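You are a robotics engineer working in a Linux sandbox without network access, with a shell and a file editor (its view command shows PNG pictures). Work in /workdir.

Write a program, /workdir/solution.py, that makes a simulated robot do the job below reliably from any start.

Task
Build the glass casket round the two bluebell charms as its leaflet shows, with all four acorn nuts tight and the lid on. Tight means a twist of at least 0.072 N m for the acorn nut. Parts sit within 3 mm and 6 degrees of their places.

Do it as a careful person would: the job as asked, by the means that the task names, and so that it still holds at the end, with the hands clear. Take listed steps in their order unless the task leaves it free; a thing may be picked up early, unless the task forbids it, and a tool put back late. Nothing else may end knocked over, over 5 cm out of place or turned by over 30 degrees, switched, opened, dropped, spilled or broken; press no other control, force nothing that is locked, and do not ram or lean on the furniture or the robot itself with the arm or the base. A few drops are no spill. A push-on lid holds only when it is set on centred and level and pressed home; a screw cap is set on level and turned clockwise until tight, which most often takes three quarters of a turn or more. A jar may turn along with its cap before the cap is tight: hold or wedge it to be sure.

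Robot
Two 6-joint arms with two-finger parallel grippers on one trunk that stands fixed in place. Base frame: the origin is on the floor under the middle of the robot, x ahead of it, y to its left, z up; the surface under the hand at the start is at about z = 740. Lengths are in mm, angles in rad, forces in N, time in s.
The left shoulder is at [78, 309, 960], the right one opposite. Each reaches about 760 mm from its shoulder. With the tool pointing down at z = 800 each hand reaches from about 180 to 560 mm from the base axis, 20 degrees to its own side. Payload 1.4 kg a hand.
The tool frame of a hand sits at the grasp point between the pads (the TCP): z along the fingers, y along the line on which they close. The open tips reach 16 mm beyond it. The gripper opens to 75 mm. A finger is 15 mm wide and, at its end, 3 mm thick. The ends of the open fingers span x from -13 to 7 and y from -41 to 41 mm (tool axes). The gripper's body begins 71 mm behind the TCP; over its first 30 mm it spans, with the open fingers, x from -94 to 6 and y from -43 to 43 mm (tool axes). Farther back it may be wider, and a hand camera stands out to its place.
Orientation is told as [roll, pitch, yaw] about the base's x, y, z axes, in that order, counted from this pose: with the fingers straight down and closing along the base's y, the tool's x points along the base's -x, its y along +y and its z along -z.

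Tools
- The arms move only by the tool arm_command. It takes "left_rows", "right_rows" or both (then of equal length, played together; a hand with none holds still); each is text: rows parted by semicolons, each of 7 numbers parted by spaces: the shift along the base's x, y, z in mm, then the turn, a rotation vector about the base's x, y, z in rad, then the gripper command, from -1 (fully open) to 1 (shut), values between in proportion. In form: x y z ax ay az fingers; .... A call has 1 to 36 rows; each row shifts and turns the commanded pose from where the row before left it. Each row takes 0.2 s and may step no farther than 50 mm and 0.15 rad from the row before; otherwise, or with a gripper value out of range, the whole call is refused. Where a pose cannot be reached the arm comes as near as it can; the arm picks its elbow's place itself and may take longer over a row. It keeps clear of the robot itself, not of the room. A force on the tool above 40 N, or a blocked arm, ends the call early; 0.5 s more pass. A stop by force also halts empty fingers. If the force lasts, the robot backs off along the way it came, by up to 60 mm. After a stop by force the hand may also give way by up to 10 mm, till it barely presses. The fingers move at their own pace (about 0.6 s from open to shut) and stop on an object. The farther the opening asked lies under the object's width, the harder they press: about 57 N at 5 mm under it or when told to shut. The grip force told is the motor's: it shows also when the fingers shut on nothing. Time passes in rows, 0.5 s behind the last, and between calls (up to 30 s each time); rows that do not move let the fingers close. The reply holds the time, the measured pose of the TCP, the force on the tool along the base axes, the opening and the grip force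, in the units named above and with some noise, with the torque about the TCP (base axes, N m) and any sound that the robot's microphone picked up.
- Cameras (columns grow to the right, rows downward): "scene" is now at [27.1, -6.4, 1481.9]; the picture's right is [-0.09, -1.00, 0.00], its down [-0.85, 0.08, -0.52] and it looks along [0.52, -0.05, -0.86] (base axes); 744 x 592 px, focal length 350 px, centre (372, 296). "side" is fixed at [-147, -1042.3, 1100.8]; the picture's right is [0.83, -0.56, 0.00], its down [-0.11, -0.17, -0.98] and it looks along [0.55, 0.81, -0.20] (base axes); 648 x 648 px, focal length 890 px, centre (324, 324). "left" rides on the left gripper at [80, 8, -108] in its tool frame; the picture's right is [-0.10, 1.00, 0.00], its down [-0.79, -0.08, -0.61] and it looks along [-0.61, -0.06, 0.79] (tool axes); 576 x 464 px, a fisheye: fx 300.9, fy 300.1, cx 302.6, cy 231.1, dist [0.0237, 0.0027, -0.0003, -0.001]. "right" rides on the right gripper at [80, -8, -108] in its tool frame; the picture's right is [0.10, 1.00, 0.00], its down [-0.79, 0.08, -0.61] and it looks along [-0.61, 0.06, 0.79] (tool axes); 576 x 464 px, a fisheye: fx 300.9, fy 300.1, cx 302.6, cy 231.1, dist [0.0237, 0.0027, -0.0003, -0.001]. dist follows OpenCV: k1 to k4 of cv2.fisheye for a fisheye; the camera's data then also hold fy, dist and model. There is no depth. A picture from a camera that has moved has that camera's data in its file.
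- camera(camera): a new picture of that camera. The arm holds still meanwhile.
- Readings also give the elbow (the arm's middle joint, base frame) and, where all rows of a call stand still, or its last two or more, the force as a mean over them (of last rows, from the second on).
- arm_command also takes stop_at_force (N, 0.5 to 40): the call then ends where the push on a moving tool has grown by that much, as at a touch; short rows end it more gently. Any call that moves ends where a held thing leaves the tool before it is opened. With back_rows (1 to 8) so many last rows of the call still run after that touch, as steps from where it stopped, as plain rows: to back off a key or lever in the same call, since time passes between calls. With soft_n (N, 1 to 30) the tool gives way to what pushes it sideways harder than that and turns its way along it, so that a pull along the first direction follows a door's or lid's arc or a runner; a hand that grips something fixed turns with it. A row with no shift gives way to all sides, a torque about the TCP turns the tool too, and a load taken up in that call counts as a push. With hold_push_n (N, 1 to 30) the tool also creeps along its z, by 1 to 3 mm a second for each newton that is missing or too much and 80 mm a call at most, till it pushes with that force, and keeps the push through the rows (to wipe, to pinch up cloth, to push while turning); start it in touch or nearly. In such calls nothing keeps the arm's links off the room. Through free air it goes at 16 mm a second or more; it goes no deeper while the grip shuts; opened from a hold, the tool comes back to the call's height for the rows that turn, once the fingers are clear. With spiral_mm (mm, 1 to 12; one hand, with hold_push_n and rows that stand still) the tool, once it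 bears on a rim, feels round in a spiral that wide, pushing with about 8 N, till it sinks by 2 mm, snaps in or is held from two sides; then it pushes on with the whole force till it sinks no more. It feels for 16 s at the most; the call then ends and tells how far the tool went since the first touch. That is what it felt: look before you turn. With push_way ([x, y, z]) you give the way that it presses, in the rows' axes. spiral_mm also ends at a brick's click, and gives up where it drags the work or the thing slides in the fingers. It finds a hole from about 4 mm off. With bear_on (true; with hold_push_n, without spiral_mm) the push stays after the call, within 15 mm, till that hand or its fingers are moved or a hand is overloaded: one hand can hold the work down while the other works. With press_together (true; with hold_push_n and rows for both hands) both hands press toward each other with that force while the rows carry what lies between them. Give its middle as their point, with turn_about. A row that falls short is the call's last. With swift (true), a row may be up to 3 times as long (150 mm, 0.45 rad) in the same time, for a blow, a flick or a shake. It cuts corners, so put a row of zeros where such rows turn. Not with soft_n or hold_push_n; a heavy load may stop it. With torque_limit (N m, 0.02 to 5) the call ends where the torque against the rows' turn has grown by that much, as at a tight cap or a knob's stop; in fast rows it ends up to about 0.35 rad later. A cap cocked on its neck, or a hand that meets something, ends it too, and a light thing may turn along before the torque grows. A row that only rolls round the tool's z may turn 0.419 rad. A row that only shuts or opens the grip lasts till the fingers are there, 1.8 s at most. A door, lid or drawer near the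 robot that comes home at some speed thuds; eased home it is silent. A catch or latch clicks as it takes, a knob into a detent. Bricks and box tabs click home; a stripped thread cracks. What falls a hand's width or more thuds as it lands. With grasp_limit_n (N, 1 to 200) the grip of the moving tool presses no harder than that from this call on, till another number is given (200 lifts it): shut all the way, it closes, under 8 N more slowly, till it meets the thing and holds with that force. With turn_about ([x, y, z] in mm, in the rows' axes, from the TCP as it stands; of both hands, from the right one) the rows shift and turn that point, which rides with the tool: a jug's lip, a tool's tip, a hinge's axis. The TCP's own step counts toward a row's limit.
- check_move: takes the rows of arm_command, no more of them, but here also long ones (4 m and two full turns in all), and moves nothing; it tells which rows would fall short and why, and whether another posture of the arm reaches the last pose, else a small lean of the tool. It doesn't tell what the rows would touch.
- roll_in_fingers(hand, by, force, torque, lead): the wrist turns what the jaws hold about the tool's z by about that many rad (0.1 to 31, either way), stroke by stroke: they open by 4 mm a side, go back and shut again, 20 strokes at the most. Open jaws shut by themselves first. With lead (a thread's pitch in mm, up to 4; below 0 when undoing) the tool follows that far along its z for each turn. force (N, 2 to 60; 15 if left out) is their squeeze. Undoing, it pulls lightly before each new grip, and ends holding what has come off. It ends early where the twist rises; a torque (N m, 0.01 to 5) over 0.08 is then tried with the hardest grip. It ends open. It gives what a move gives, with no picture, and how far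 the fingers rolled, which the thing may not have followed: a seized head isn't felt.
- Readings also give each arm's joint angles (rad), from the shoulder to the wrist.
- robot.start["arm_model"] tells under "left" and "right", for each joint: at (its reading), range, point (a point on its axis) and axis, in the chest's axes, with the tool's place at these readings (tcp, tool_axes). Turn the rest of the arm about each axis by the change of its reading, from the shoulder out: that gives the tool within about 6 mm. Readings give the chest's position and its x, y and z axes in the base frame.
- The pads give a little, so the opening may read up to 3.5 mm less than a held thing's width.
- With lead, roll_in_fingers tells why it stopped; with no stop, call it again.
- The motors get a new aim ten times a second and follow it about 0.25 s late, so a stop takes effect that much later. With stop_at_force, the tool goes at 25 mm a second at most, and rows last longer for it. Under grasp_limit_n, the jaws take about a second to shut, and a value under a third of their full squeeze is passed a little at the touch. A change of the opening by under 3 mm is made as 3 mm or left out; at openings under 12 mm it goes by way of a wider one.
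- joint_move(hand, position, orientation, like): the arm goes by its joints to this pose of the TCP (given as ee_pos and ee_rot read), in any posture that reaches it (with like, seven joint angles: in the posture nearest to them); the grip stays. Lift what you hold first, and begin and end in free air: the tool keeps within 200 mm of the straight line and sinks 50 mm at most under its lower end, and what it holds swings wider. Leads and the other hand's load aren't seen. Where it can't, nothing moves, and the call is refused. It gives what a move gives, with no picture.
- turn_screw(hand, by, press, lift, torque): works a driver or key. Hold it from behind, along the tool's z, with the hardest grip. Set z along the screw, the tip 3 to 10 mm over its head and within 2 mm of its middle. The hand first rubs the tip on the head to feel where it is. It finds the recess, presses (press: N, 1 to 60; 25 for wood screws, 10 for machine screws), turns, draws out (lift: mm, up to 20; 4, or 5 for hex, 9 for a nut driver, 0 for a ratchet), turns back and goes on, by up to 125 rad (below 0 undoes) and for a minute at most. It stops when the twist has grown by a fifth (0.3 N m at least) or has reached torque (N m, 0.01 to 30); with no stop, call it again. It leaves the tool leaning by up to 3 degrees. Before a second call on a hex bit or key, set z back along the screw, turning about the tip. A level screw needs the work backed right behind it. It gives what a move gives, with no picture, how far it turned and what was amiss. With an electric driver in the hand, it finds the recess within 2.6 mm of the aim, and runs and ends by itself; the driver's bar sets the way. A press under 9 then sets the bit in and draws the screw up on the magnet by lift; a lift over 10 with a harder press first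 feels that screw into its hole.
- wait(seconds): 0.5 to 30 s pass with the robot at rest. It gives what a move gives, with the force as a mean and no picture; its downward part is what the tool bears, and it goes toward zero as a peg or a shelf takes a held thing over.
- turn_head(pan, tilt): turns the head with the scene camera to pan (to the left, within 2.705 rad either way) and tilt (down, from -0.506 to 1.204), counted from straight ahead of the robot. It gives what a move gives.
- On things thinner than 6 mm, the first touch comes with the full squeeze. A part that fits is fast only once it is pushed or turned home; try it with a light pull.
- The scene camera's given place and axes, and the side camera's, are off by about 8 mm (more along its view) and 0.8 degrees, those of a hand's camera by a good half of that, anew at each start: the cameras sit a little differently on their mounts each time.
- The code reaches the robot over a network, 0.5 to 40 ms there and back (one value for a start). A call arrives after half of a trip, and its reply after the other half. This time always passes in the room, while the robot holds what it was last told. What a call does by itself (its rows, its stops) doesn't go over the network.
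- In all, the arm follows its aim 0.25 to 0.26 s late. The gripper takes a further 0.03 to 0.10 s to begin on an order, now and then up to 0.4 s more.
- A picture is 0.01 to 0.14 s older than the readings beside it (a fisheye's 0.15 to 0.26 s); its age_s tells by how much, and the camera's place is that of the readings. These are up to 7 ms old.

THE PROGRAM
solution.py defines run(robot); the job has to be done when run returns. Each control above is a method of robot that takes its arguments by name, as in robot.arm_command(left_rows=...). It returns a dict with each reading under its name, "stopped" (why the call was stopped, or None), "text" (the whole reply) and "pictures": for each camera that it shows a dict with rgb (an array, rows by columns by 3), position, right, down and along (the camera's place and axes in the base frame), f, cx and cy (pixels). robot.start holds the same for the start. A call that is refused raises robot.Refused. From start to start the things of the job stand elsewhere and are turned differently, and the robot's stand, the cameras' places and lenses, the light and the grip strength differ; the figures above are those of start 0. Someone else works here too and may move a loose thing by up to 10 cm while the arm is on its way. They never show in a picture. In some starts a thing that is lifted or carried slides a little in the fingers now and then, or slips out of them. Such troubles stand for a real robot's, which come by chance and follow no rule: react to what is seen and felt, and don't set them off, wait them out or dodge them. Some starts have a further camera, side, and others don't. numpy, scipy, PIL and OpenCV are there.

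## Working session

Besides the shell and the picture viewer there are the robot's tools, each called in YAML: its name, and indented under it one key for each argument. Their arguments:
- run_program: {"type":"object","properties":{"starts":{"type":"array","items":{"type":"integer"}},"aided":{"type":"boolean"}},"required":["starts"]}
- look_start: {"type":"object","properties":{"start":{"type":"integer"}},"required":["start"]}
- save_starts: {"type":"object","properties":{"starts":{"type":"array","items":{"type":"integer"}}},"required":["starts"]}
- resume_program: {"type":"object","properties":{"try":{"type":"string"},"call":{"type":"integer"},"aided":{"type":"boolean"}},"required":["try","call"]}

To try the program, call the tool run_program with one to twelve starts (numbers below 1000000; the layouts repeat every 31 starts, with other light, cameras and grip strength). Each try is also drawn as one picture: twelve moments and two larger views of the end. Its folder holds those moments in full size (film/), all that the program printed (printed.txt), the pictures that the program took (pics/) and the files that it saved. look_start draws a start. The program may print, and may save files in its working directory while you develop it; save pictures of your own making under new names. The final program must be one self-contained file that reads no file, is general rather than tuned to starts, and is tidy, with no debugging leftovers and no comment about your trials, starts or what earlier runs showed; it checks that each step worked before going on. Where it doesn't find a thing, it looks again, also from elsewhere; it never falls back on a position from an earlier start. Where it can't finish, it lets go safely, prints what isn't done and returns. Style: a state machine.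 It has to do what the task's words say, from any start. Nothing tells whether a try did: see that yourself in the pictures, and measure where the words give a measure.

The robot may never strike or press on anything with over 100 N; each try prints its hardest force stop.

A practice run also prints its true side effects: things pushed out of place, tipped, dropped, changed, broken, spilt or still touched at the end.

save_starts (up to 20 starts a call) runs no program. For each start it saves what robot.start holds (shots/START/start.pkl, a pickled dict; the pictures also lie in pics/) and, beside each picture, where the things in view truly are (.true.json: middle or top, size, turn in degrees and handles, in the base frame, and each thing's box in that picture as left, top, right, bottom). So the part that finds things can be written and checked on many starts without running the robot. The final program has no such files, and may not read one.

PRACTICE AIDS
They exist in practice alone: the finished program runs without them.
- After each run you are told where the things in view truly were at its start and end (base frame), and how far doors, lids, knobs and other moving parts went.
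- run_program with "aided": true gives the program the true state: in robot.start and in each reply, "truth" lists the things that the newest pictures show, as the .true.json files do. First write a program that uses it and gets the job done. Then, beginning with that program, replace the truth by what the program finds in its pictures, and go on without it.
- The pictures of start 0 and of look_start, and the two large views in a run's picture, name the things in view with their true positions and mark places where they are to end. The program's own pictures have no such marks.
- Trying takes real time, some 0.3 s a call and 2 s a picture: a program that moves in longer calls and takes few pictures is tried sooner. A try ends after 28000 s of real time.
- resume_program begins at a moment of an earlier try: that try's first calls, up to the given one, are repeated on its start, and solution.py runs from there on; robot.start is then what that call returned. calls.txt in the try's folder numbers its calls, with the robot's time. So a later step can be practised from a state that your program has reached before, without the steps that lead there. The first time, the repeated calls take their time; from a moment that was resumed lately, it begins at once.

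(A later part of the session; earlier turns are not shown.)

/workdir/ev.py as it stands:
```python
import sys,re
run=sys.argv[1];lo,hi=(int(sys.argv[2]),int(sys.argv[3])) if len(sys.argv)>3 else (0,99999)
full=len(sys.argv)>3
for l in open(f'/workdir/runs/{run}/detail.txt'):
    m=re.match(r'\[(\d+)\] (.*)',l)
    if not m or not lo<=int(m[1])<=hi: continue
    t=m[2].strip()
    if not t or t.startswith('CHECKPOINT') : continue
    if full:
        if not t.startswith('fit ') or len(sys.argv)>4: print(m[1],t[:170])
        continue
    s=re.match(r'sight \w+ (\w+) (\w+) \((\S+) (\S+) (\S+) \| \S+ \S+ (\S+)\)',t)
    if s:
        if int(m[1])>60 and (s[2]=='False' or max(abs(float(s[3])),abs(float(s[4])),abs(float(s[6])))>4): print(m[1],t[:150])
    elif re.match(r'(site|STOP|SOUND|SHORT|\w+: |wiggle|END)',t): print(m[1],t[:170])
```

run_program:
  starts: [142,145,147,148,152,153,154,125,138,129,146,131]
  aided: true

```text
start 142: the program ran to its end; ended at 3002 s after 1943 calls; force stops 0; side effects: none; picture: runs/046_start142/film.png
truly, at the start (base frame, mm): casket base middle [515.0, 72.0, 773.0], turned 84.0 degrees; velvet cushion middle [338.0, 69.0, 746.0], turned 167.0 degrees; bluebell charm middle [316.0, -429.0, 746.0], turned -140.0 degrees; bluebell charm middle [376.0, -192.0, 746.0], turned 12.0 degrees; long pane middle [547.0, 271.0, 771.0], turned -74.0 degrees; short pane middle [501.0, 258.0, 771.0], turned -74.0 degrees; long pane middle [455.0, 245.0, 771.0], turned -74.0 degrees; short pane middle [408.0, 232.0, 771.0], turned -74.0 degrees; casket rim middle [532.0, -138.0, 759.0], turned -79.0 degrees; casket lid middle [392.0, -105.0, 753.0], turned -180.0 degrees; acorn nut middle [413.0, 5.0, 747.0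], turned -8.0 degrees; acorn nut middle [501.0, -255.0, 755.0], turned -154.0 degrees; acorn nut middle [531.0, -278.0, 755.0], turned 108.0 degrees; acorn nut middle [679.0, -256.0, 747.0], turned -155.0 degrees; acorn board middle [481.0, -284.0, 744.0], turned -95.0 degrees; rim board middle [532.0, -138.0, 748.0], turned -79.0 degrees
truly, at the end (base frame, mm): casket base middle [336.0, 22.0, 773.0], turned 85.0 degrees; velvet cushion middle [336.0, 22.0, 758.0], turned 86.0 degrees; bluebell charm middle [343.0, -6.0, 767.0], turned -97.0 degrees; bluebell charm middle [346.0, 46.0, 767.0], turned -97.0 degrees; long pane middle [299.0, 25.0, 775.0], turned 85.0 degrees; short pane middle [331.0, -35.0, 775.0], turned -5.0 degrees; long pane middle [373.0, 18.0, 775.0], turned -95.0 degrees; short pane middle [341.0, 78.0, 775.0], turned -5.0 degrees; casket rim middle [336.0, 21.0, 800.0], turned -95.0 degrees; casket lid middle [336.0, 22.0, 809.0], turned -95.0 degrees; acorn nut middle [378.0, 75.0, 811.0], turned 115.0 degrees; acorn nut middle [294.0, -32.0, 811.0], turned 73.0 degrees; acorn nut middle [368.0, -38.0, 811.0], turned -14.0 degrees; acorn nut middle [304.0, 82.0, 811.0], turned -119.0 degrees; glass pearl middle [410.0, -495.0, 755.0], turned 0.0 degrees; faceted bead middle [410.0, -445.0, 758.0], turned 0.0 degrees
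[526] fit_nuts: the nut was missed by the fingers
[872] fit_nuts: the nut is not where it was
[1943] END None setbacks 2 tight 4 seated 13

start 145: the program ran to its end; ended at 3064 s after 1990 calls; force stops 0; side effects: none; picture: runs/046_start145/film.png
truly, at the start (base frame, mm): casket base middle [469.0, 159.0, 773.0], turned -65.0 degrees; velvet cushion middle [303.0, 257.0, 746.0], turned -98.0 degrees; bluebell charm middle [599.0, -164.0, 746.0], turned 148.0 degrees; bluebell charm middle [375.0, -169.0, 754.0], turned 32.0 degrees; long pane middle [534.0, 374.0, 771.0], turned -82.0 degrees; short pane middle [487.0, 368.0, 771.0], turned -82.0 degrees; long pane middle [439.0, 361.0, 771.0], turned -82.0 degrees; short pane middle [392.0, 354.0, 771.0], turned -82.0 degrees; casket rim middle [534.0, -37.0, 759.0], turned -91.0 degrees; casket lid middle [399.0, -57.0, 753.0], turned -93.0 degrees; acorn nut middle [531.0, -228.0, 755.0], turned 102.0 degrees; acorn nut middle [306.0, 122.0, 747.0], turned 118.0 degrees; acorn nut middle [498.0, -202.0, 755.0], turned 146.0 degrees; acorn nut middle [345.0, 78.0, 747.0], turned 16.0 degrees; acorn board middle [407.0, -207.0, 744.0], turned -89.0 degrees; fluted bead middle [410.0, -295.0, 752.0], turned 0.0 degrees
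truly, at the end (base frame, mm): casket base middle [331.0, -15.0, 773.0], turned -91.0 degrees; velvet cushion middle [332.0, -14.0, 758.0], turned -91.0 degrees; bluebell charm middle [324.0, 11.0, 767.0], turned 88.0 degrees; bluebell charm middle [322.0, -40.0, 767.0], turned 89.0 degrees; long pane middle [368.0, -15.0, 775.0], turned -91.0 degrees; short pane middle [330.0, -72.0, 775.0], turned -1.0 degrees; long pane middle [294.0, -14.0, 775.0], turned -91.0 degrees; short pane middle [332.0, 43.0, 775.0], turned -1.0 degrees; casket rim middle [331.0, -15.0, 800.0], turned -92.0 degrees; casket lid middle [331.0, -15.0, 809.0], turned -91.0 degrees; acorn nut middle [367.0, -72.0, 811.0], turned -79.0 degrees; acorn nut middle [295.0, 43.0, 811.0], turned -6.0 degrees; acorn nut middle [293.0, -71.0, 811.0], turned -110.0 degrees; acorn nut middle [369.0, 41.0, 811.0], turned 57.0 degrees; glass pearl middle [410.0, -395.0, 755.0], turned 0.0 degrees; faceted bead middle [410.0, -345.0, 758.0], turned 0.0 degrees
[265] fit_charms: the charm is not in its place
[1990] END None setbacks 1 tight 4 seated 13

start 147: the program ran to its end; ended at 3303 s after 2078 calls; force stops 0; side effects: none; picture: runs/046_start147/film.png
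truly, at the start (base frame, mm): casket base middle [527.0, 94.0, 773.0], turned 102.0 degrees; velvet cushion middle [397.0, 102.0, 746.0], turned 82.0 degrees; bluebell charm middle [328.0, 4.0, 746.0], turned 14.0 degrees; bluebell charm middle [607.0, -264.0, 754.0], turned 75.0 degrees; long pane middle [505.0, 305.0, 771.0], turned -95.0 degrees; short pane middle [457.0, 309.0, 771.0], turned -95.0 degrees; long pane middle [410.0, 314.0, 771.0], turned -95.0 degrees; short pane middle [362.0, 318.0, 771.0], turned -95.0 degrees; casket rim middle [535.0, -105.0, 759.0], turned -90.0 degrees; casket lid middle [420.0, -119.0, 753.0], turned 93.0 degrees; acorn nut middle [318.0, -239.0, 747.0], turned 87.0 degrees; acorn nut middle [448.0, 0.0, 747.0], turned -95.0 degrees; acorn nut middle [288.0, -148.0, 747.0], turned -58.0 degrees; acorn nut middle [404.0, -20.0, 747.0], turned 89.0 degrees; pane board middle [433.0, 311.0, 750.0], turned -95.0 degrees; acorn board middle [494.0, -246.0, 744.0], turned -98.0 degrees
truly, at the end (base frame, mm): casket base middle [331.0, 5.0, 773.0], turned 86.0 degrees; velvet cushion middle [331.0, 5.0, 758.0], turned -95.0 degrees; bluebell charm middle [320.0, -20.0, 767.0], turned 83.0 degrees; bluebell charm middle [326.0, 32.0, 767.0], turned 73.0 degrees; long pane middle [368.0, 2.0, 775.0], turned -94.0 degrees; short pane middle [326.0, -52.0, 775.0], turned -4.0 degrees; long pane middle [294.0, 8.0, 775.0], turned -94.0 degrees; short pane middle [335.0, 62.0, 775.0], turned -4.0 degrees; casket rim middle [331.0, 5.0, 800.0], turned 85.0 degrees; casket lid middle [331.0, 5.0, 809.0], turned 86.0 degrees; acorn nut middle [290.0, -49.0, 811.0], turned -8.0 degrees; acorn nut middle [372.0, 59.0, 811.0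], turned -55.0 degrees; acorn nut middle [364.0, -54.0, 811.0], turned 6.0 degrees; acorn nut middle [298.0, 65.0, 811.0], turned 170.0 degrees; glass pearl middle [410.0, -445.0, 755.0], turned 0.0 degrees; faceted bead middle [410.0, -395.0, 758.0], turned 0.0 degrees
[198] fit_charms: the charm is not in its place
[233] fit_charms: the charm is not in its place
[325] fit_charms: the charm is not in its place
[379] fit_charms: the charm is not in its place
[675] fit_rim: the rim is not in its place
[2078] END None setbacks 5 tight 4 seated 13

start 148: the program ran to its end; ended at 1117 s after 644 calls; force stops 0; side effects: none; picture: runs/046_start148/film.png
truly, at the start (base frame, mm): casket base middle [584.0, 105.0, 773.0], turned -81.0 degrees; velvet cushion middle [373.0, 43.0, 746.0], turned -100.0 degrees; bluebell charm middle [351.0, -119.0, 746.0], turned -39.0 degrees; bluebell charm middle [607.0, -238.0, 754.0], turned 92.0 degrees; long pane middle [555.0, 309.0, 771.0], turned -72.0 degrees; short pane middle [509.0, 294.0, 771.0], turned -72.0 degrees; long pane middle [464.0, 278.0, 771.0], turned -72.0 degrees; short pane middle [418.0, 263.0, 771.0], turned -72.0 degrees; casket rim middle [557.0, -114.0, 759.0], turned -98.0 degrees; casket lid middle [438.0, -99.0, 753.0], turned -90.0 degrees; acorn nut middle [606.0, -291.0, 746.0], turned -73.0 degrees; acorn nut middle [387.0, -325.0, 747.0], turned -111.0 degrees; acorn nut middle [496.0, 54.0, 747.0], turned -16.0 degrees; acorn nut middle [327.0, -51.0, 747.0], turned 121.0 degrees; rim board middle [557.0, -114.0, 748.0], turned -98.0 degrees; fluted bead middle [460.0, -345.0, 752.0], turned 0.0 degrees
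truly, at the end (base frame, mm): casket base middle [371.0, 8.0, 773.0], turned -90.0 degrees; velvet cushion middle [371.0, 9.0, 758.0], turned -91.0 degrees; bluebell charm middle [363.0, 34.0, 767.0], turned 89.0 degrees; bluebell charm middle [363.0, -18.0, 767.0], turned 90.0 degrees; long pane middle [409.0, 9.0, 775.0], turned 90.0 degrees; short pane middle [371.0, -49.0, 775.0], turned 0.0 degrees; long pane middle [334.0, 8.0, 775.0], turned -90.0 degrees; short pane middle [371.0, 65.0, 775.0], turned 0.0 degrees; casket rim middle [557.0, -114.0, 759.0], turned -98.0 degrees; casket lid middle [365.0, -408.0, 753.0], turned -98.0 degrees; acorn nut middle [606.0, -291.0, 746.0], turned -73.0 degrees; acorn nut middle [387.0, -325.0, 747.0], turned -111.0 degrees; acorn nut middle [496.0, 54.0, 747.0], turned -16.0 degrees; acorn nut middle [414.0, -144.0, 746.0], turned -90.0 degrees; barrel bead middle [570.0, -345.0, 756.0], turned 0.0 degrees; fluted bead middle [570.0, -395.0, 752.0], turned 0.0 degrees
[160] fit_cushion: the cushion is not where it was
[255] fit_charms: the charm is not in its place
[378] fit_charms: the charm is not in its place
[621] gather_nuts: the nut cannot be raked
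[627] gather_nuts: the nut cannot be raked
[631] gather_nuts: the nut cannot be raked
[635] gather_nuts: the nut cannot be raked
[639] gather_nuts: the nut cannot be raked
[644] gather_nuts: the nut cannot be raked
[644] END recover setbacks 9 tight 0 seated 7

start 152: the program ran to its end; ended at 2969 s after 1803 calls; force stops 0; side effects: none; picture: runs/046_start152/film.png
truly, at the start (base frame, mm): casket base middle [579.0, 60.0, 773.0], turned -77.0 degrees; velvet cushion middle [435.0, 79.0, 746.0], turned -79.0 degrees; bluebell charm middle [351.0, -369.0, 746.0], turned -57.0 degrees; bluebell charm middle [665.0, -249.0, 748.0], turned 71.0 degrees; long pane middle [536.0, 307.0, 771.0], turned -61.0 degrees; short pane middle [493.0, 284.0, 771.0], turned -61.0 degrees; long pane middle [451.0, 261.0, 771.0], turned -61.0 degrees; short pane middle [409.0, 238.0, 771.0], turned -61.0 degrees; casket rim middle [585.0, -105.0, 759.0], turned -90.0 degrees; casket lid middle [372.0, -79.0, 753.0], turned 0.0 degrees; acorn nut middle [708.0, -339.0, 747.0], turned 122.0 degrees; acorn nut middle [464.0, -48.0, 747.0], turned -163.0 degrees; acorn nut middle [493.0, -109.0, 747.0], turned 168.0 degrees; acorn nut middle [340.0, -226.0, 747.0], turned 155.0 degrees; acorn board middle [510.0, -245.0, 744.0], turned -90.0 degrees; fluted bead middle [460.0, -345.0, 752.0], turned 0.0 degrees
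truly, at the end (base frame, mm): casket base middle [370.0, 9.0, 773.0], turned -94.0 degrees; velvet cushion middle [371.0, 10.0, 758.0], turned -93.0 degrees; bluebell charm middle [378.0, -16.0, 767.0], turned -93.0 degrees; bluebell charm middle [381.0, 35.0, 767.0], turned -91.0 degrees; long pane middle [333.0, 12.0, 775.0], turned 86.0 degrees; short pane middle [366.0, -47.0, 775.0], turned -4.0 degrees; long pane middle [408.0, 7.0, 775.0], turned -94.0 degrees; short pane middle [374.0, 66.0, 775.0], turned -4.0 degrees; casket rim middle [371.0, 9.0, 800.0], turned -94.0 degrees; casket lid middle [371.0, 9.0, 809.0], turned 86.0 degrees; acorn nut middle [411.0, 64.0, 811.0], turned -135.0 degrees; acorn nut middle [337.0, 69.0, 811.0], turned -139.0 degrees; acorn nut middle [329.0, -45.0, 811.0], turned 19.0 degrees; acorn nut middle [403.0, -50.0, 811.0], turned 27.0 degrees; glass pearl middle [460.0, -445.0, 755.0], turned 0.0 degrees; faceted bead middle [460.0, -395.0, 758.0], turned 0.0 degrees
[531] fit_rim: the rim is not in its place
[1803] END None setbacks 1 tight 4 seated 13

start 153: the program ran to its end; ended at 3376 s after 2136 calls; force stops 0; side effects: none; picture: runs/046_start153/film.png
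truly, at the start (base frame, mm): casket base middle [528.0, 109.0, 773.0], turned 1.0 degrees; velvet cushion middle [381.0, 189.0, 746.0], turned -98.0 degrees; bluebell charm middle [305.0, -247.0, 746.0], turned 149.0 degrees; bluebell charm middle [758.0, -160.0, 746.0], turned 41.0 degrees; long pane middle [540.0, 374.0, 771.0], turned -83.0 degrees; short pane middle [493.0, 368.0, 771.0], turned -83.0 degrees; long pane middle [445.0, 362.0, 771.0], turned -83.0 degrees; short pane middle [398.0, 356.0, 771.0], turned -83.0 degrees; casket rim middle [521.0, -51.0, 759.0], turned -79.0 degrees; casket lid middle [355.0, -68.0, 753.0], turned -90.0 degrees; acorn nut middle [306.0, 29.0, 747.0], turned -69.0 degrees; acorn nut middle [585.0, -194.0, 755.0], turned 38.0 degrees; acorn nut middle [320.0, 73.0, 747.0], turned -62.0 degrees; acorn nut middle [351.0, 31.0, 747.0], turned 137.0 degrees; acorn board middle [460.0, -195.0, 744.0], turned -90.0 degrees; fluted bead middle [410.0, -295.0, 752.0], turned 0.0 degrees
truly, at the end (base frame, mm): casket base middle [335.0, -31.0, 773.0], turned -98.0 degrees; velvet cushion middle [334.0, -32.0, 758.0], turned -98.0 degrees; bluebell charm middle [321.0, -57.0, 767.0], turned 83.0 degrees; bluebell charm middle [329.0, -6.0, 767.0], turned 79.0 degrees; long pane middle [371.0, -36.0, 775.0], turned -98.0 degrees; short pane middle [327.0, -87.0, 775.0], turned 172.0 degrees; long pane middle [298.0, -27.0, 775.0], turned -98.0 degrees; short pane middle [343.0, 25.0, 775.0], turned -8.0 degrees; casket rim middle [334.0, -31.0, 800.0], turned 82.0 degrees; casket lid middle [334.0, -32.0, 809.0], turned -98.0 degrees; acorn nut middle [306.0, 30.0, 811.0], turned -112.0 degrees; acorn nut middle [290.0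, -83.0, 811.0], turned -13.0 degrees; acorn nut middle [363.0, -93.0, 811.0], turned -27.0 degrees; acorn nut middle [379.0, 20.0, 811.0], turned 99.0 degrees; glass pearl middle [410.0, -395.0, 755.0], turned 0.0 degrees; faceted bead middle [410.0, -345.0, 758.0], turned 0.0 degrees
[277] fit_charms: the charm is not where it was
[1121] fit_nuts: the nut is not where it was
[2136] END None setbacks 2 tight 4 seated 13

start 154: the program ran to its end; ended at 420 s after 163 calls; force stops 3, the hardest at 67 N; side effects: hatpin bead tipped; hatpin bead tipped; hatpin bead was pushed out of place; hatpins leaflet was pushed out of place; hatpin bead was pushed out of place; casket leaflet is still touched; picture: runs/046_start154/film.png
truly, at the start (base frame, mm): casket base middle [422.0, 235.0, 773.0], turned -172.0 degrees; velvet cushion middle [298.0, 224.0, 746.0], turned -102.0 degrees; bluebell charm middle [296.0, -59.0, 746.0], turned 9.0 degrees; bluebell charm middle [707.0, -116.0, 746.0], turned 12.0 degrees; long pane middle [447.0, 377.0, 771.0], turned -104.0 degrees; short pane middle [400.0, 388.0, 771.0], turned -104.0 degrees; long pane middle [354.0, 400.0, 771.0], turned -104.0 degrees; short pane middle [307.0, 412.0, 771.0], turned -104.0 degrees; casket rim middle [484.0, 0.0, 759.0], turned -111.0 degrees; casket lid middle [286.0, 54.0, 753.0], turned 52.0 degrees; acorn nut middle [447.0, -197.0, 749.0], turned -116.0 degrees; acorn nut middle [378.0, 150.0, 747.0], turned -98.0 degrees; acorn nut middle [233.0, -76.0, 747.0], turned -157.0 degrees; acorn nut middle [285.0, -133.0, 755.0], turned 65.0 degrees; acorn board middle [410.0, -145.0, 744.0], turned -90.0 degrees; rim board middle [484.0, 0.0, 748.0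], turned -111.0 degrees
truly, at the end (base frame, mm): casket base middle [422.0, 235.0, 773.0], turned -172.0 degrees; velvet cushion middle [298.0, 224.0, 746.0], turned -102.0 degrees; bluebell charm middle [296.0, -59.0, 746.0], turned 9.0 degrees; bluebell charm middle [658.0, -375.0, 746.0], turned 165.0 degrees; long pane middle [447.0, 377.0, 771.0], turned -104.0 degrees; short pane middle [400.0, 388.0, 771.0], turned -104.0 degrees; long pane middle [354.0, 400.0, 771.0], turned -104.0 degrees; short pane middle [307.0, 412.0, 771.0], turned -104.0 degrees; casket rim middle [423.0, -17.0, 759.0], turned -96.0 degrees; casket lid middle [286.0, 54.0, 753.0], turned 52.0 degrees; acorn nut middle [447.0, -197.0, 749.0], turned -116.0 degrees; acorn nut middle [378.0, 150.0, 747.0], turned -98.0 degrees; acorn nut middle [233.0, -76.0, 747.0], turned -157.0 degrees; acorn nut middle [250.0, -127.0, 754.0], turned -30.0 degrees; rim board middle [423.0, -19.0, 748.0], turned -97.0 degrees; casket leaflet middle [538.0, -250.0, 888.0], turned -94.0 degrees
[63] find_parts: the left arm was stopped: stopped in row 24 (left hand): the force on the tool passed its limit at 67 N (the readings are from after the stop); the commanded pose is now the measured one
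[77] recover: the left arm was stopped: stopped in row 27 (left hand): the force on the tool passed its limit at 40 N (the readings are from after the stop); the commanded pose is now the measured one
[89] recover: the right hand does not get to its place
[99] recover: the left arm was stopped: stopped in row 26 (left hand): the force on the tool passed its limit at 40 N (the readings are from after the stop); the commanded pose is now the measured one
[111] recover: the left hand does not get to its place
[123] recover: the right hand does not get to its place
[132] recover: the right hand does not get to its place
[145] recover: the left hand does not get to its place
[163] recover: the left hand does not get to its place
[163] END recover setbacks 9 tight 0 seated 0

start 125: the program ran to its end; ended at 3286 s after 2032 calls; force stops 0; side effects: none; picture: runs/046_start125/film.png
truly, at the start (base frame, mm): casket base middle [561.0, 133.0, 773.0], turned 59.0 degrees; velvet cushion middle [403.0, 164.0, 746.0], turned 27.0 degrees; bluebell charm middle [355.0, -48.0, 746.0], turned 84.0 degrees; bluebell charm middle [773.0, -202.0, 752.0], turned 159.0 degrees; long pane middle [611.0, 360.0, 771.0], turned -77.0 degrees; short pane middle [564.0, 349.0, 771.0], turned -77.0 degrees; long pane middle [517.0, 338.0, 771.0], turned -77.0 degrees; short pane middle [470.0, 327.0, 771.0], turned -77.0 degrees; casket rim middle [569.0, -56.0, 759.0], turned -96.0 degrees; casket lid middle [449.0, -59.0, 753.0], turned -92.0 degrees; acorn nut middle [344.0, -1.0, 747.0], turned 157.0 degrees; acorn nut middle [373.0, -114.0, 747.0], turned -128.0 degrees; acorn nut middle [368.0, 93.0, 747.0], turned -3.0 degrees; acorn nut middle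 [548.0, -251.0, 746.0], turned -130.0 degrees; glass pearl middle [460.0, -395.0, 755.0], turned 0.0 degrees; faceted bead middle [460.0, -345.0, 758.0], turned 0.0 degrees
truly, at the end (base frame, mm): casket base middle [371.0, -3.0, 773.0], turned 85.0 degrees; velvet cushion middle [372.0, -2.0, 758.0], turned -94.0 degrees; bluebell charm middle [379.0, -27.0, 767.0], turned -93.0 degrees; bluebell charm middle [383.0, 25.0, 767.0], turned -91.0 degrees; long pane middle [335.0, 1.0, 775.0], turned 85.0 degrees; short pane middle [367.0, -59.0, 775.0], turned -5.0 degrees; long pane middle [409.0, -5.0, 775.0], turned -95.0 degrees; short pane middle [376.0, 54.0, 775.0], turned -5.0 degrees; casket rim middle [372.0, -3.0, 800.0], turned -95.0 degrees; casket lid middle [371.0, -3.0, 809.0], turned 85.0 degrees; acorn nut middle [413.0, 51.0, 811.0], turned 171.0 degrees; acorn nut middle [404.0, -63.0, 811.0], turned 37.0 degrees; acorn nut middle [330.0, -56.0, 811.0], turned -100.0 degrees; acorn nut middle [339.0, 57.0, 811.0], turned 3.0 degrees; glass pearl middle [460.0, -395.0, 755.0], turned 0.0 degrees; faceted bead middle [460.0, -345.0, 758.0], turned 0.0 degrees
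[720] fit_rim: the rim is not in its place
[2032] END None setbacks 1 tight 4 seated 13

start 138: the program ran to its end; ended at 2962 s after 1888 calls; force stops 0; side effects: none; picture: runs/046_start138/film.png
truly, at the start (base frame, mm): casket base middle [550.0, 83.0, 773.0], turned 80.0 degrees; velvet cushion middle [382.0, 40.0, 746.0], turned 90.0 degrees; bluebell charm middle [429.0, -229.0, 754.0], turned -11.0 degrees; bluebell charm middle [354.0, -67.0, 746.0], turned -136.0 degrees; long pane middle [502.0, 321.0, 771.0], turned -60.0 degrees; short pane middle [461.0, 297.0, 771.0], turned -60.0 degrees; long pane middle [420.0, 273.0, 771.0], turned -60.0 degrees; short pane middle [378.0, 248.0, 771.0], turned -60.0 degrees; casket rim middle [589.0, -80.0, 759.0], turned -89.0 degrees; casket lid middle [440.0, -105.0, 753.0], turned -90.0 degrees; acorn nut middle [505.0, -77.0, 747.0], turned -125.0 degrees; acorn nut middle [541.0, -250.0, 754.0], turned -133.0 degrees; acorn nut middle [334.0, -237.0, 747.0], turned -71.0 degrees; acorn nut middle [506.0, -161.0, 747.0], turned -78.0 degrees; glass pearl middle [460.0, -445.0, 755.0], turned 0.0 degrees; faceted bead middle [460.0, -395.0, 758.0], turned 0.0 degrees
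truly, at the end (base frame, mm): casket base middle [371.0, 8.0, 773.0], turned 86.0 degrees; velvet cushion middle [371.0, 7.0, 758.0], turned -94.0 degrees; bluebell charm middle [361.0, -19.0, 767.0], turned 87.0 degrees; bluebell charm middle [366.0, 32.0, 767.0], turned 90.0 degrees; long pane middle [407.0, 5.0, 775.0], turned -94.0 degrees; short pane middle [366.0, -49.0, 775.0], turned -4.0 degrees; long pane middle [334.0, 11.0, 775.0], turned -94.0 degrees; short pane middle [375.0, 65.0, 775.0], turned -4.0 degrees; casket rim middle [370.0, 8.0, 800.0], turned -94.0 degrees; casket lid middle [371.0, 8.0, 809.0], turned -94.0 degrees; acorn nut middle [412.0, 62.0, 811.0], turned 149.0 degrees; acorn nut middle [338.0, 68.0, 811.0], turned -121.0 degrees; acorn nut middle [403.0, -51.0, 811.0], turned -45.0 degrees; acorn nut middle [329.0, -46.0, 811.0], turned -3.0 degrees; glass pearl middle [460.0, -445.0, 755.0], turned 0.0 degrees; faceted bead middle [460.0, -395.0, 758.0], turned 0.0 degrees
[288] fit_charms: the charm is not in its place
[1888] END None setbacks 1 tight 4 seated 13

start 129: the program ran to its end; ended at 3851 s after 2450 calls; force stops 0; side effects: none; picture: runs/046_start129/film.png
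truly, at the start (base frame, mm): casket base middle [518.0, -110.0, 773.0], turned 74.0 degrees; velvet cushion middle [429.0, 38.0, 746.0], turned 167.0 degrees; bluebell charm middle [192.0, -229.0, 754.0], turned -46.0 degrees; bluebell charm middle [301.0, -411.0, 754.0], turned -113.0 degrees; long pane middle [694.0, 50.0, 771.0], turned -121.0 degrees; short pane middle [653.0, 74.0, 771.0], turned -121.0 degrees; long pane middle [611.0, 99.0, 771.0], turned -121.0 degrees; short pane middle [570.0, 123.0, 771.0], turned -121.0 degrees; casket rim middle [390.0, -267.0, 759.0], turned -133.0 degrees; casket lid middle [326.0, -156.0, 753.0], turned -132.0 degrees; acorn nut middle [402.0, -449.0, 747.0], turned 19.0 degrees; acorn nut middle [305.0, -47.0, 747.0], turned 100.0 degrees; acorn nut middle [517.0, -472.0, 747.0], turned 44.0 degrees; acorn nut middle [349.0, 1.0, 747.0], turned 81.0 degrees; rim board middle [390.0, -267.0, 748.0], turned -133.0 degrees; acorn board middle [258.0, -343.0, 744.0], turned -137.0 degrees
truly, at the end (base frame, mm): casket base middle [352.0, -59.0, 773.0], turned 55.0 degrees; velvet cushion middle [352.0, -60.0, 758.0], turned -125.0 degrees; bluebell charm middle [329.0, -75.0, 767.0], turned 54.0 degrees; bluebell charm middle [360.0, -33.0, 767.0], turned 55.0 degrees; long pane middle [382.0, -80.0, 775.0], turned -125.0 degrees; short pane middle [319.0, -105.0, 775.0], turned 145.0 degrees; long pane middle [322.0, -37.0, 775.0], turned -125.0 degrees; short pane middle [385.0, -12.0, 775.0], turned 145.0 degrees; casket rim middle [352.0, -59.0, 800.0], turned -125.0 degrees; casket lid middle [352.0, -59.0, 809.0], turned -125.0 degrees; acorn nut middle [415.0, -33.0, 811.0], turned -140.0 degrees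; acorn nut middle [350.0, -127.0, 811.0], turned 80.0 degrees; acorn nut middle [354.0, 9.0, 811.0], turned 173.0 degrees; acorn nut middle [289.0, -84.0, 811.0], turned 131.0 degrees; faceted bead middle [159.0, -506.0, 758.0], turned -45.0 degrees; fluted bead middle [194.0, -470.0, 752.0], turned -45.0 degrees
[250] fit_charms: the charm is not in its place
[285] fit_charms: the charm cannot be raked
[289] fit_charms: the charm cannot be raked
[1839] tighten_nuts: the right hand misses the rim
[2450] END None setbacks 4 tight 4 seated 13

start 146: the program ran to its end; ended at 938 s after 521 calls; force stops 0; side effects: none; picture: runs/046_start146/film.png
truly, at the start (base frame, mm): casket base middle [506.0, 47.0, 773.0], turned 134.0 degrees; velvet cushion middle [343.0, 18.0, 746.0], turned 38.0 degrees; bluebell charm middle [640.0, -61.0, 746.0], turned 60.0 degrees; bluebell charm middle [339.0, -229.0, 754.0], turned 19.0 degrees; long pane middle [680.0, 103.0, 771.0], turned -164.0 degrees; short pane middle [667.0, 149.0, 771.0], turned -164.0 degrees; long pane middle [653.0, 196.0, 771.0], turned -164.0 degrees; short pane middle [640.0, 242.0, 771.0], turned -164.0 degrees; casket rim middle [481.0, -205.0, 759.0], turned -135.0 degrees; casket lid middle [409.0, -92.0, 753.0], turned -108.0 degrees; acorn nut middle [519.0, -384.0, 747.0], turned 28.0 degrees; acorn nut middle [518.0, -451.0, 747.0], turned 39.0 degrees; acorn nut middle [285.0, -73.0, 747.0], turned -79.0 degrees; acorn nut middle [545.0, -103.0, 747.0], turned -17.0 degrees; acorn board middle [331.0, -254.0, 744.0], turned -141.0 degrees; fluted bead middle [223.0, -286.0, 752.0], turned -45.0 degrees
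truly, at the end (base frame, mm): casket base middle [370.0, -46.0, 773.0], turned 108.0 degrees; velvet cushion middle [371.0, -46.0, 758.0], turned 108.0 degrees; bluebell charm middle [370.0, -73.0, 767.0], turned 110.0 degrees; bluebell charm middle [353.0, -23.0, 767.0], turned 109.0 degrees; long pane middle [679.0, 107.0, 771.0], turned -164.0 degrees; short pane middle [392.0, -102.0, 774.0], turned 176.0 degrees; long pane middle [335.0, -58.0, 775.0], turned 108.0 degrees; short pane middle [352.0, 7.0, 775.0], turned -162.0 degrees; casket rim middle [481.0, -205.0, 759.0], turned -135.0 degrees; casket lid middle [511.0, -325.0, 753.0], turned -134.0 degrees; acorn nut middle [519.0, -384.0, 747.0], turned 28.0 degrees; acorn nut middle [518.0, -451.0, 747.0], turned 39.0 degrees; acorn nut middle [285.0, -73.0, 747.0], turned -79.0 degrees; acorn nut middle [545.0, -103.0, 747.0], turned -17.0 degrees; pane board middle [659.0, 176.0, 750.0], turned -164.0 degrees; hatpin leaflet middle [259.0, -676.0, 873.0], turned -135.0 degrees
[466] fit_panes: the short pane is not in its place
[475] fit_panes: the short pane was missed by the fingers
[481] recover: the short pane is not found
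[487] recover: the short pane is not found
[494] recover: the short pane is not found
[501] recover: the short pane is not found
[507] recover: the short pane is not found
[514] recover: the short pane is not found
[521] recover: the short pane is not found
[521] END recover setbacks 9 tight 0 seated 5

start 131: the program ran to its end; ended at 3322 s after 2083 calls; force stops 0; side effects: none; picture: runs/046_start131/film.png
truly, at the start (base frame, mm): casket base middle [556.0, 195.0, 773.0], turned -2.0 degrees; velvet cushion middle [380.0, 198.0, 746.0], turned -60.0 degrees; bluebell charm middle [372.0, -183.0, 753.0], turned 78.0 degrees; bluebell charm middle [683.0, -122.0, 746.0], turned -160.0 degrees; long pane middle [566.0, 377.0, 771.0], turned -108.0 degrees; short pane middle [520.0, 392.0, 771.0], turned -108.0 degrees; long pane middle [475.0, 407.0, 771.0], turned -108.0 degrees; short pane middle [429.0, 422.0, 771.0], turned -108.0 degrees; casket rim middle [585.0, -5.0, 759.0], turned -90.0 degrees; casket lid middle [402.0, -10.0, 753.0], turned -163.0 degrees; acorn nut middle [344.0, 114.0, 747.0], turned 142.0 degrees; acorn nut middle [606.0, 106.0, 747.0], turned -17.0 degrees; acorn nut middle [537.0, -104.0, 755.0], turned -52.0 degrees; acorn nut middle [493.0, -28.0, 747.0], turned -153.0 degrees; acorn board middle [509.0, -138.0, 744.0], turned -87.0 degrees; fluted bead middle [460.0, -245.0, 752.0], turned 0.0 degrees
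truly, at the end (base frame, mm): casket base middle [377.0, 4.0, 773.0], turned -94.0 degrees; velvet cushion middle [377.0, 4.0, 758.0], turned -95.0 degrees; bluebell charm middle [384.0, -23.0, 767.0], turned -100.0 degrees; bluebell charm middle [389.0, 29.0, 767.0], turned -100.0 degrees; long pane middle [340.0, 7.0, 775.0], turned -94.0 degrees; short pane middle [373.0, -53.0, 775.0], turned 176.0 degrees; long pane middle [415.0, 2.0, 775.0], turned 86.0 degrees; short pane middle [381.0, 60.0, 775.0], turned 176.0 degrees; casket rim middle [378.0, 3.0, 800.0], turned -94.0 degrees; casket lid middle [377.0, 3.0, 809.0], turned 86.0 degrees; acorn nut middle [418.0, 58.0, 811.0], turned 60.0 degrees; acorn nut middle [410.0, -56.0, 811.0], turned -119.0 degrees; acorn nut middle [344.0, 63.0, 811.0], turned -141.0 degrees; acorn nut middle [336.0, -51.0, 811.0], turned 158.0 degrees; glass pearl middle [460.0, -345.0, 755.0], turned 0.0 degrees; pane board middle [497.0, 400.0, 750.0], turned -108.0 degrees
[237] fit_charms: the charm is not in its place
[271] fit_charms: the charm is not in its place
[311] fit_charms: the charm is not in its place
[397] fit_charms: the charm is not where it was
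[664] gather_nuts: the nut cannot be raked
[2083] END None setbacks 5 tight 4 seated 13
```

```bash
cd /workdir && cp -r src src_046 && python3 ev.py 046_start154 0 100 | cut -c1-220 | head -150
```

```text
0 STATE survey 0 None
7 cushion 0.96
7 rim board 1.0
7 lid 0.97
7 base 0.93
7 rack 0.75
7 nut board 0.95
7 leaflet 0.75
7 leaflet 0.11
7 bead board 0.88
11 rough rack 0.69 (9.50 10.00 0.00 | 0.00 0.00 -4.66)
11 sight left rack True (-0.12 4.26 -0.06 | 0.00 0.00 -4.27) None 0
13 rough cushion 0.67 (-9.50 5.50 0.00 | 0.00 0.00 -3.58)
13 sight left cushion True (-6.78 6.56 0.19 | 0.00 0.00 -3.03) None 1
13 rough base 0.75 (-3.00 -3.50 0.00 | 0.00 0.00 -1.79)
13 sight left base True (-5.84 -1.19 0.29 | 0.00 0.00 -2.35) None 2
15 sight left rack True (-2.28 0.32 -0.11 | 0.00 0.00 1.95) 0 0
17 sight left cushion True (-0.15 0.24 -0.21 | 0.00 0.00 0.14) 1 1
19 sight left rack True (0.28 -1.38 0.06 | 0.00 0.00 -0.25) 0 0
19 sight left base True (-0.48 -0.49 -0.16 | 0.00 0.00 0.13) 2 2
21 sight left cushion True (0.39 -0.07 0.22 | 0.00 0.00 -0.00) 1 1
21 sight left base True (-0.37 -0.33 0.05 | 0.00 0.00 -0.20) 2 2
23 sight left cushion True (-0.23 0.51 -0.24 | 0.00 0.00 0.21) 1 1
25 sight left base True (-0.34 0.43 0.09 | 0.00 0.00 0.01) 2 2
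30 rough rim 0.93 (12.00 9.50 0.00 | 0.00 0.00 -0.36)
30 sight right rim True (6.56 4.28 -0.04 | 0.00 0.00 0.10) None 3
32 rough base 0.82 (-5.00 -1.00 0.00 | 0.00 0.00 2.15)
32 sight right base True (0.67 0.37 -0.15 | 0.00 0.00 0.39) 2 2
36 rough lid 0.44 (4.00 -2.00 0.00 | 0.00 0.00 -1.79)
36 sight right lid True (4.07 -2.65 0.07 | 0.00 0.00 1.24) None 4
36 sight right rim True (-1.51 0.37 0.15 | 0.00 0.00 0.43) 3 3
38 sight right base True (0.07 -0.29 -0.56 | 0.00 0.00 0.22) 2 2
40 sight right lid True (0.92 -0.33 -0.14 | 0.00 0.00 -0.20) 4 4
42 sight right lid True (0.48 -0.23 -0.01 | 0.00 0.00 0.04) 4 4
45 sight right base True (0.14 0.15 0.22 | 0.00 0.00 0.02) 2 2
45 STATE find_parts 137 96.2
49 review cushion 0.96 0.96 (0.00 0.50 0.00 | 0.00 0.00 -0.03)
49 review lid 0.97 0.97 (0.00 0.50 0.00 | 0.00 0.00 -0.69)
49 review base 0.94 0.94 (-0.50 2.00 0.00 | 0.00 0.00 -0.38)
49 review rack 0.72 0.72 (0.00 -2.50 0.00 | 0.00 0.00 0.03)
49 review rim 0.86 0.86 (-2.00 0.00 0.00 | 0.00 0.00 0.33)
49 overview 0 [('charm', array([ 706., -125.])), ('nut', array([ 445., -197.])), ('charm', array([656., 142.])), ('charm', array([617., 283.])), ('charm', array([293., -66.]
52 study r charm 0.53 (710.7 -123.0 740.1 yaw 102.2 slant 0.0) [ 708. -124.]
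55 study r charm 0.48 (710.7 -124.5 740.0 yaw 102.2 slant 0.0) [ 711. -123.]
57 study r charm 0.13 (437.2 -196.4 740.0 yaw 147.2 slant 0.0) [ 447. -198.]
57 study r nut 0.76 (448.3 -196.7 740.0 yaw -0.0 slant 0.0) [ 447. -198.]
59 study r charm 0.09 (454.9 -198.5 748.0 yaw 150.1 slant 0.0) [ 446. -198.]
59 study r nut 0.7 (447.3 -197.1 740.0 yaw 0.0 slant 0.0) [ 446. -198.]
63 STOP arm_command stopped in row 24 (left hand): the force on the tool passed its limit at 67 N (the readings are from after the stop); the commanded pose is now the measu
63 find_parts: the left arm was stopped: stopped in row 24 (left hand): the force on the tool passed its limit at 67 N (the readings are from after the stop); the commanded 
63 STATE recover 204 150.6
67 review cushion 0.96 0.96 (0.00 0.50 0.00 | 0.00 0.00 -0.03)
67 review lid 0.97 0.97 (0.00 0.50 0.00 | 0.00 0.00 -0.69)
67 review base 0.94 0.94 (-0.50 2.00 0.00 | 0.00 0.00 -0.38)
67 review rack 0.73 0.73 (0.00 -2.50 0.00 | 0.00 0.00 0.03)
67 review rim 0.86 0.86 (-2.00 0.00 0.00 | 0.00 0.00 0.33)
67 overview 0 [('nut', array([ 445., -197.])), ('charm', array([293., -66.])), ('charm', array([659.,  60.])), ('charm', array([620., 276.])), ('nut', array([629.,  96.])), 
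69 study r charm 0.12 (436.8 -196.6 740.0 yaw 146.4 slant 0.0) [ 447. -197.]
69 study r nut 0.79 (447.8 -196.8 740.0 yaw 0.0 slant 0.0) [ 447. -197.]
71 study r charm 0.11 (434.7 -197.6 746.7 yaw 31.3 slant 21.8) [ 447. -197.]
71 study r nut 0.79 (447.6 -197.0 740.0 yaw -0.0 slant 0.0) [ 447. -197.]
73 study r charm 0.59 (297.6 -68.6 740.0 yaw 99.7 slant 0.0) [297. -71.]
75 study r charm 0.56 (297.5 -69.1 739.9 yaw 100.0 slant 0.0) [298. -69.]
77 STOP arm_command stopped in row 27 (left hand): the force on the tool passed its limit at 40 N (the readings are from after the stop); the commanded pose is now the measu
77 recover: the left arm was stopped: stopped in row 27 (left hand): the force on the tool passed its limit at 40 N (the readings are from after the stop); the commanded pos
77 STATE recover 257 191.7
81 review cushion 0.96 0.96 (0.00 0.50 0.00 | 0.00 0.00 0.33)
81 review lid 0.97 0.97 (0.00 0.50 0.00 | 0.00 0.00 -0.74)
81 review base 0.94 0.94 (-0.50 2.00 0.00 | 0.00 0.00 -0.38)
81 review rack 0.73 0.73 (-0.50 -2.50 0.00 | 0.00 0.00 -0.03)
81 review rim 0.86 0.86 (-2.00 0.00 0.00 | 0.00 0.00 0.33)
81 overview 0 [('nut', array([ 445., -197.])), ('charm', array([667., -42.])), ('charm', array([622., 180.])), ('nut', array([634.,  -3.])), ('charm', array([629., 237.])), 
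83 study r charm 0.12 (434.8 -198.2 746.1 yaw 145.3 slant 17.6) [ 447. -197.]
83 study r nut 0.75 (447.5 -196.8 740.0 yaw 0.0 slant 0.0) [ 447. -197.]
85 study r charm 0.11 (459.0 -196.7 740.0 yaw 147.7 slant 0.0) [ 447. -198.]
85 study r nut 0.73 (447.7 -197.3 740.0 yaw -0.0 slant 0.0) [ 447. -198.]
87 SHORT (2.01 15.33 -37.59 | 2.36 0.52 2.74) time: 218.4
89 SHORT (2.33 14.76 -36.67 | 2.43 0.91 3.35) time: 220.5
89 recover: the right hand does not get to its place
89 STATE recover 297 220.5
93 review cushion 0.96 0.96 (0.00 0.50 0.00 | 0.00 0.00 0.33)
93 review lid 0.97 0.97 (0.00 0.50 0.00 | 0.00 0.00 -0.69)
93 review base 0.94 0.94 (-0.50 2.00 0.00 | 0.00 0.00 -0.38)
93 review rack 0.73 0.73 (-0.50 -2.50 0.00 | 0.00 0.00 -0.03)
93 review rim 0.86 0.86 (-2.00 0.00 0.00 | 0.00 0.00 0.33)
93 overview 0 [('nut', array([ 445., -197.])), ('nut', array([623.,   3.])), ('charm', array([604., 184.])), ('charm', array([599., -33.])), ('charm', array([610., 243.])), 
95 study r charm 0.1 (453.0 -206.3 740.0 yaw 118.5 slant 0.0) [ 446. -198.]
95 study r nut 0.79 (447.5 -196.8 740.0 yaw -0.0 slant 0.0) [ 446. -198.]
97 study r charm 0.11 (458.7 -196.5 740.0 yaw 143.4 slant 0.0) [ 446. -197.]
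97 study r nut 0.72 (447.5 -197.1 740.0 yaw -0.0 slant 0.0) [ 446. -197.]
99 STOP arm_command stopped in row 26 (left hand): the force on the tool passed its limit at 40 N (the readings are from after the stop); the commanded pose is now the measu
99 recover: the left arm was stopped: stopped in row 26 (left hand): the force on the tool passed its limit at 40 N (the readings are from after the stop); the commanded pos
99 STATE recover 337 252.9
```

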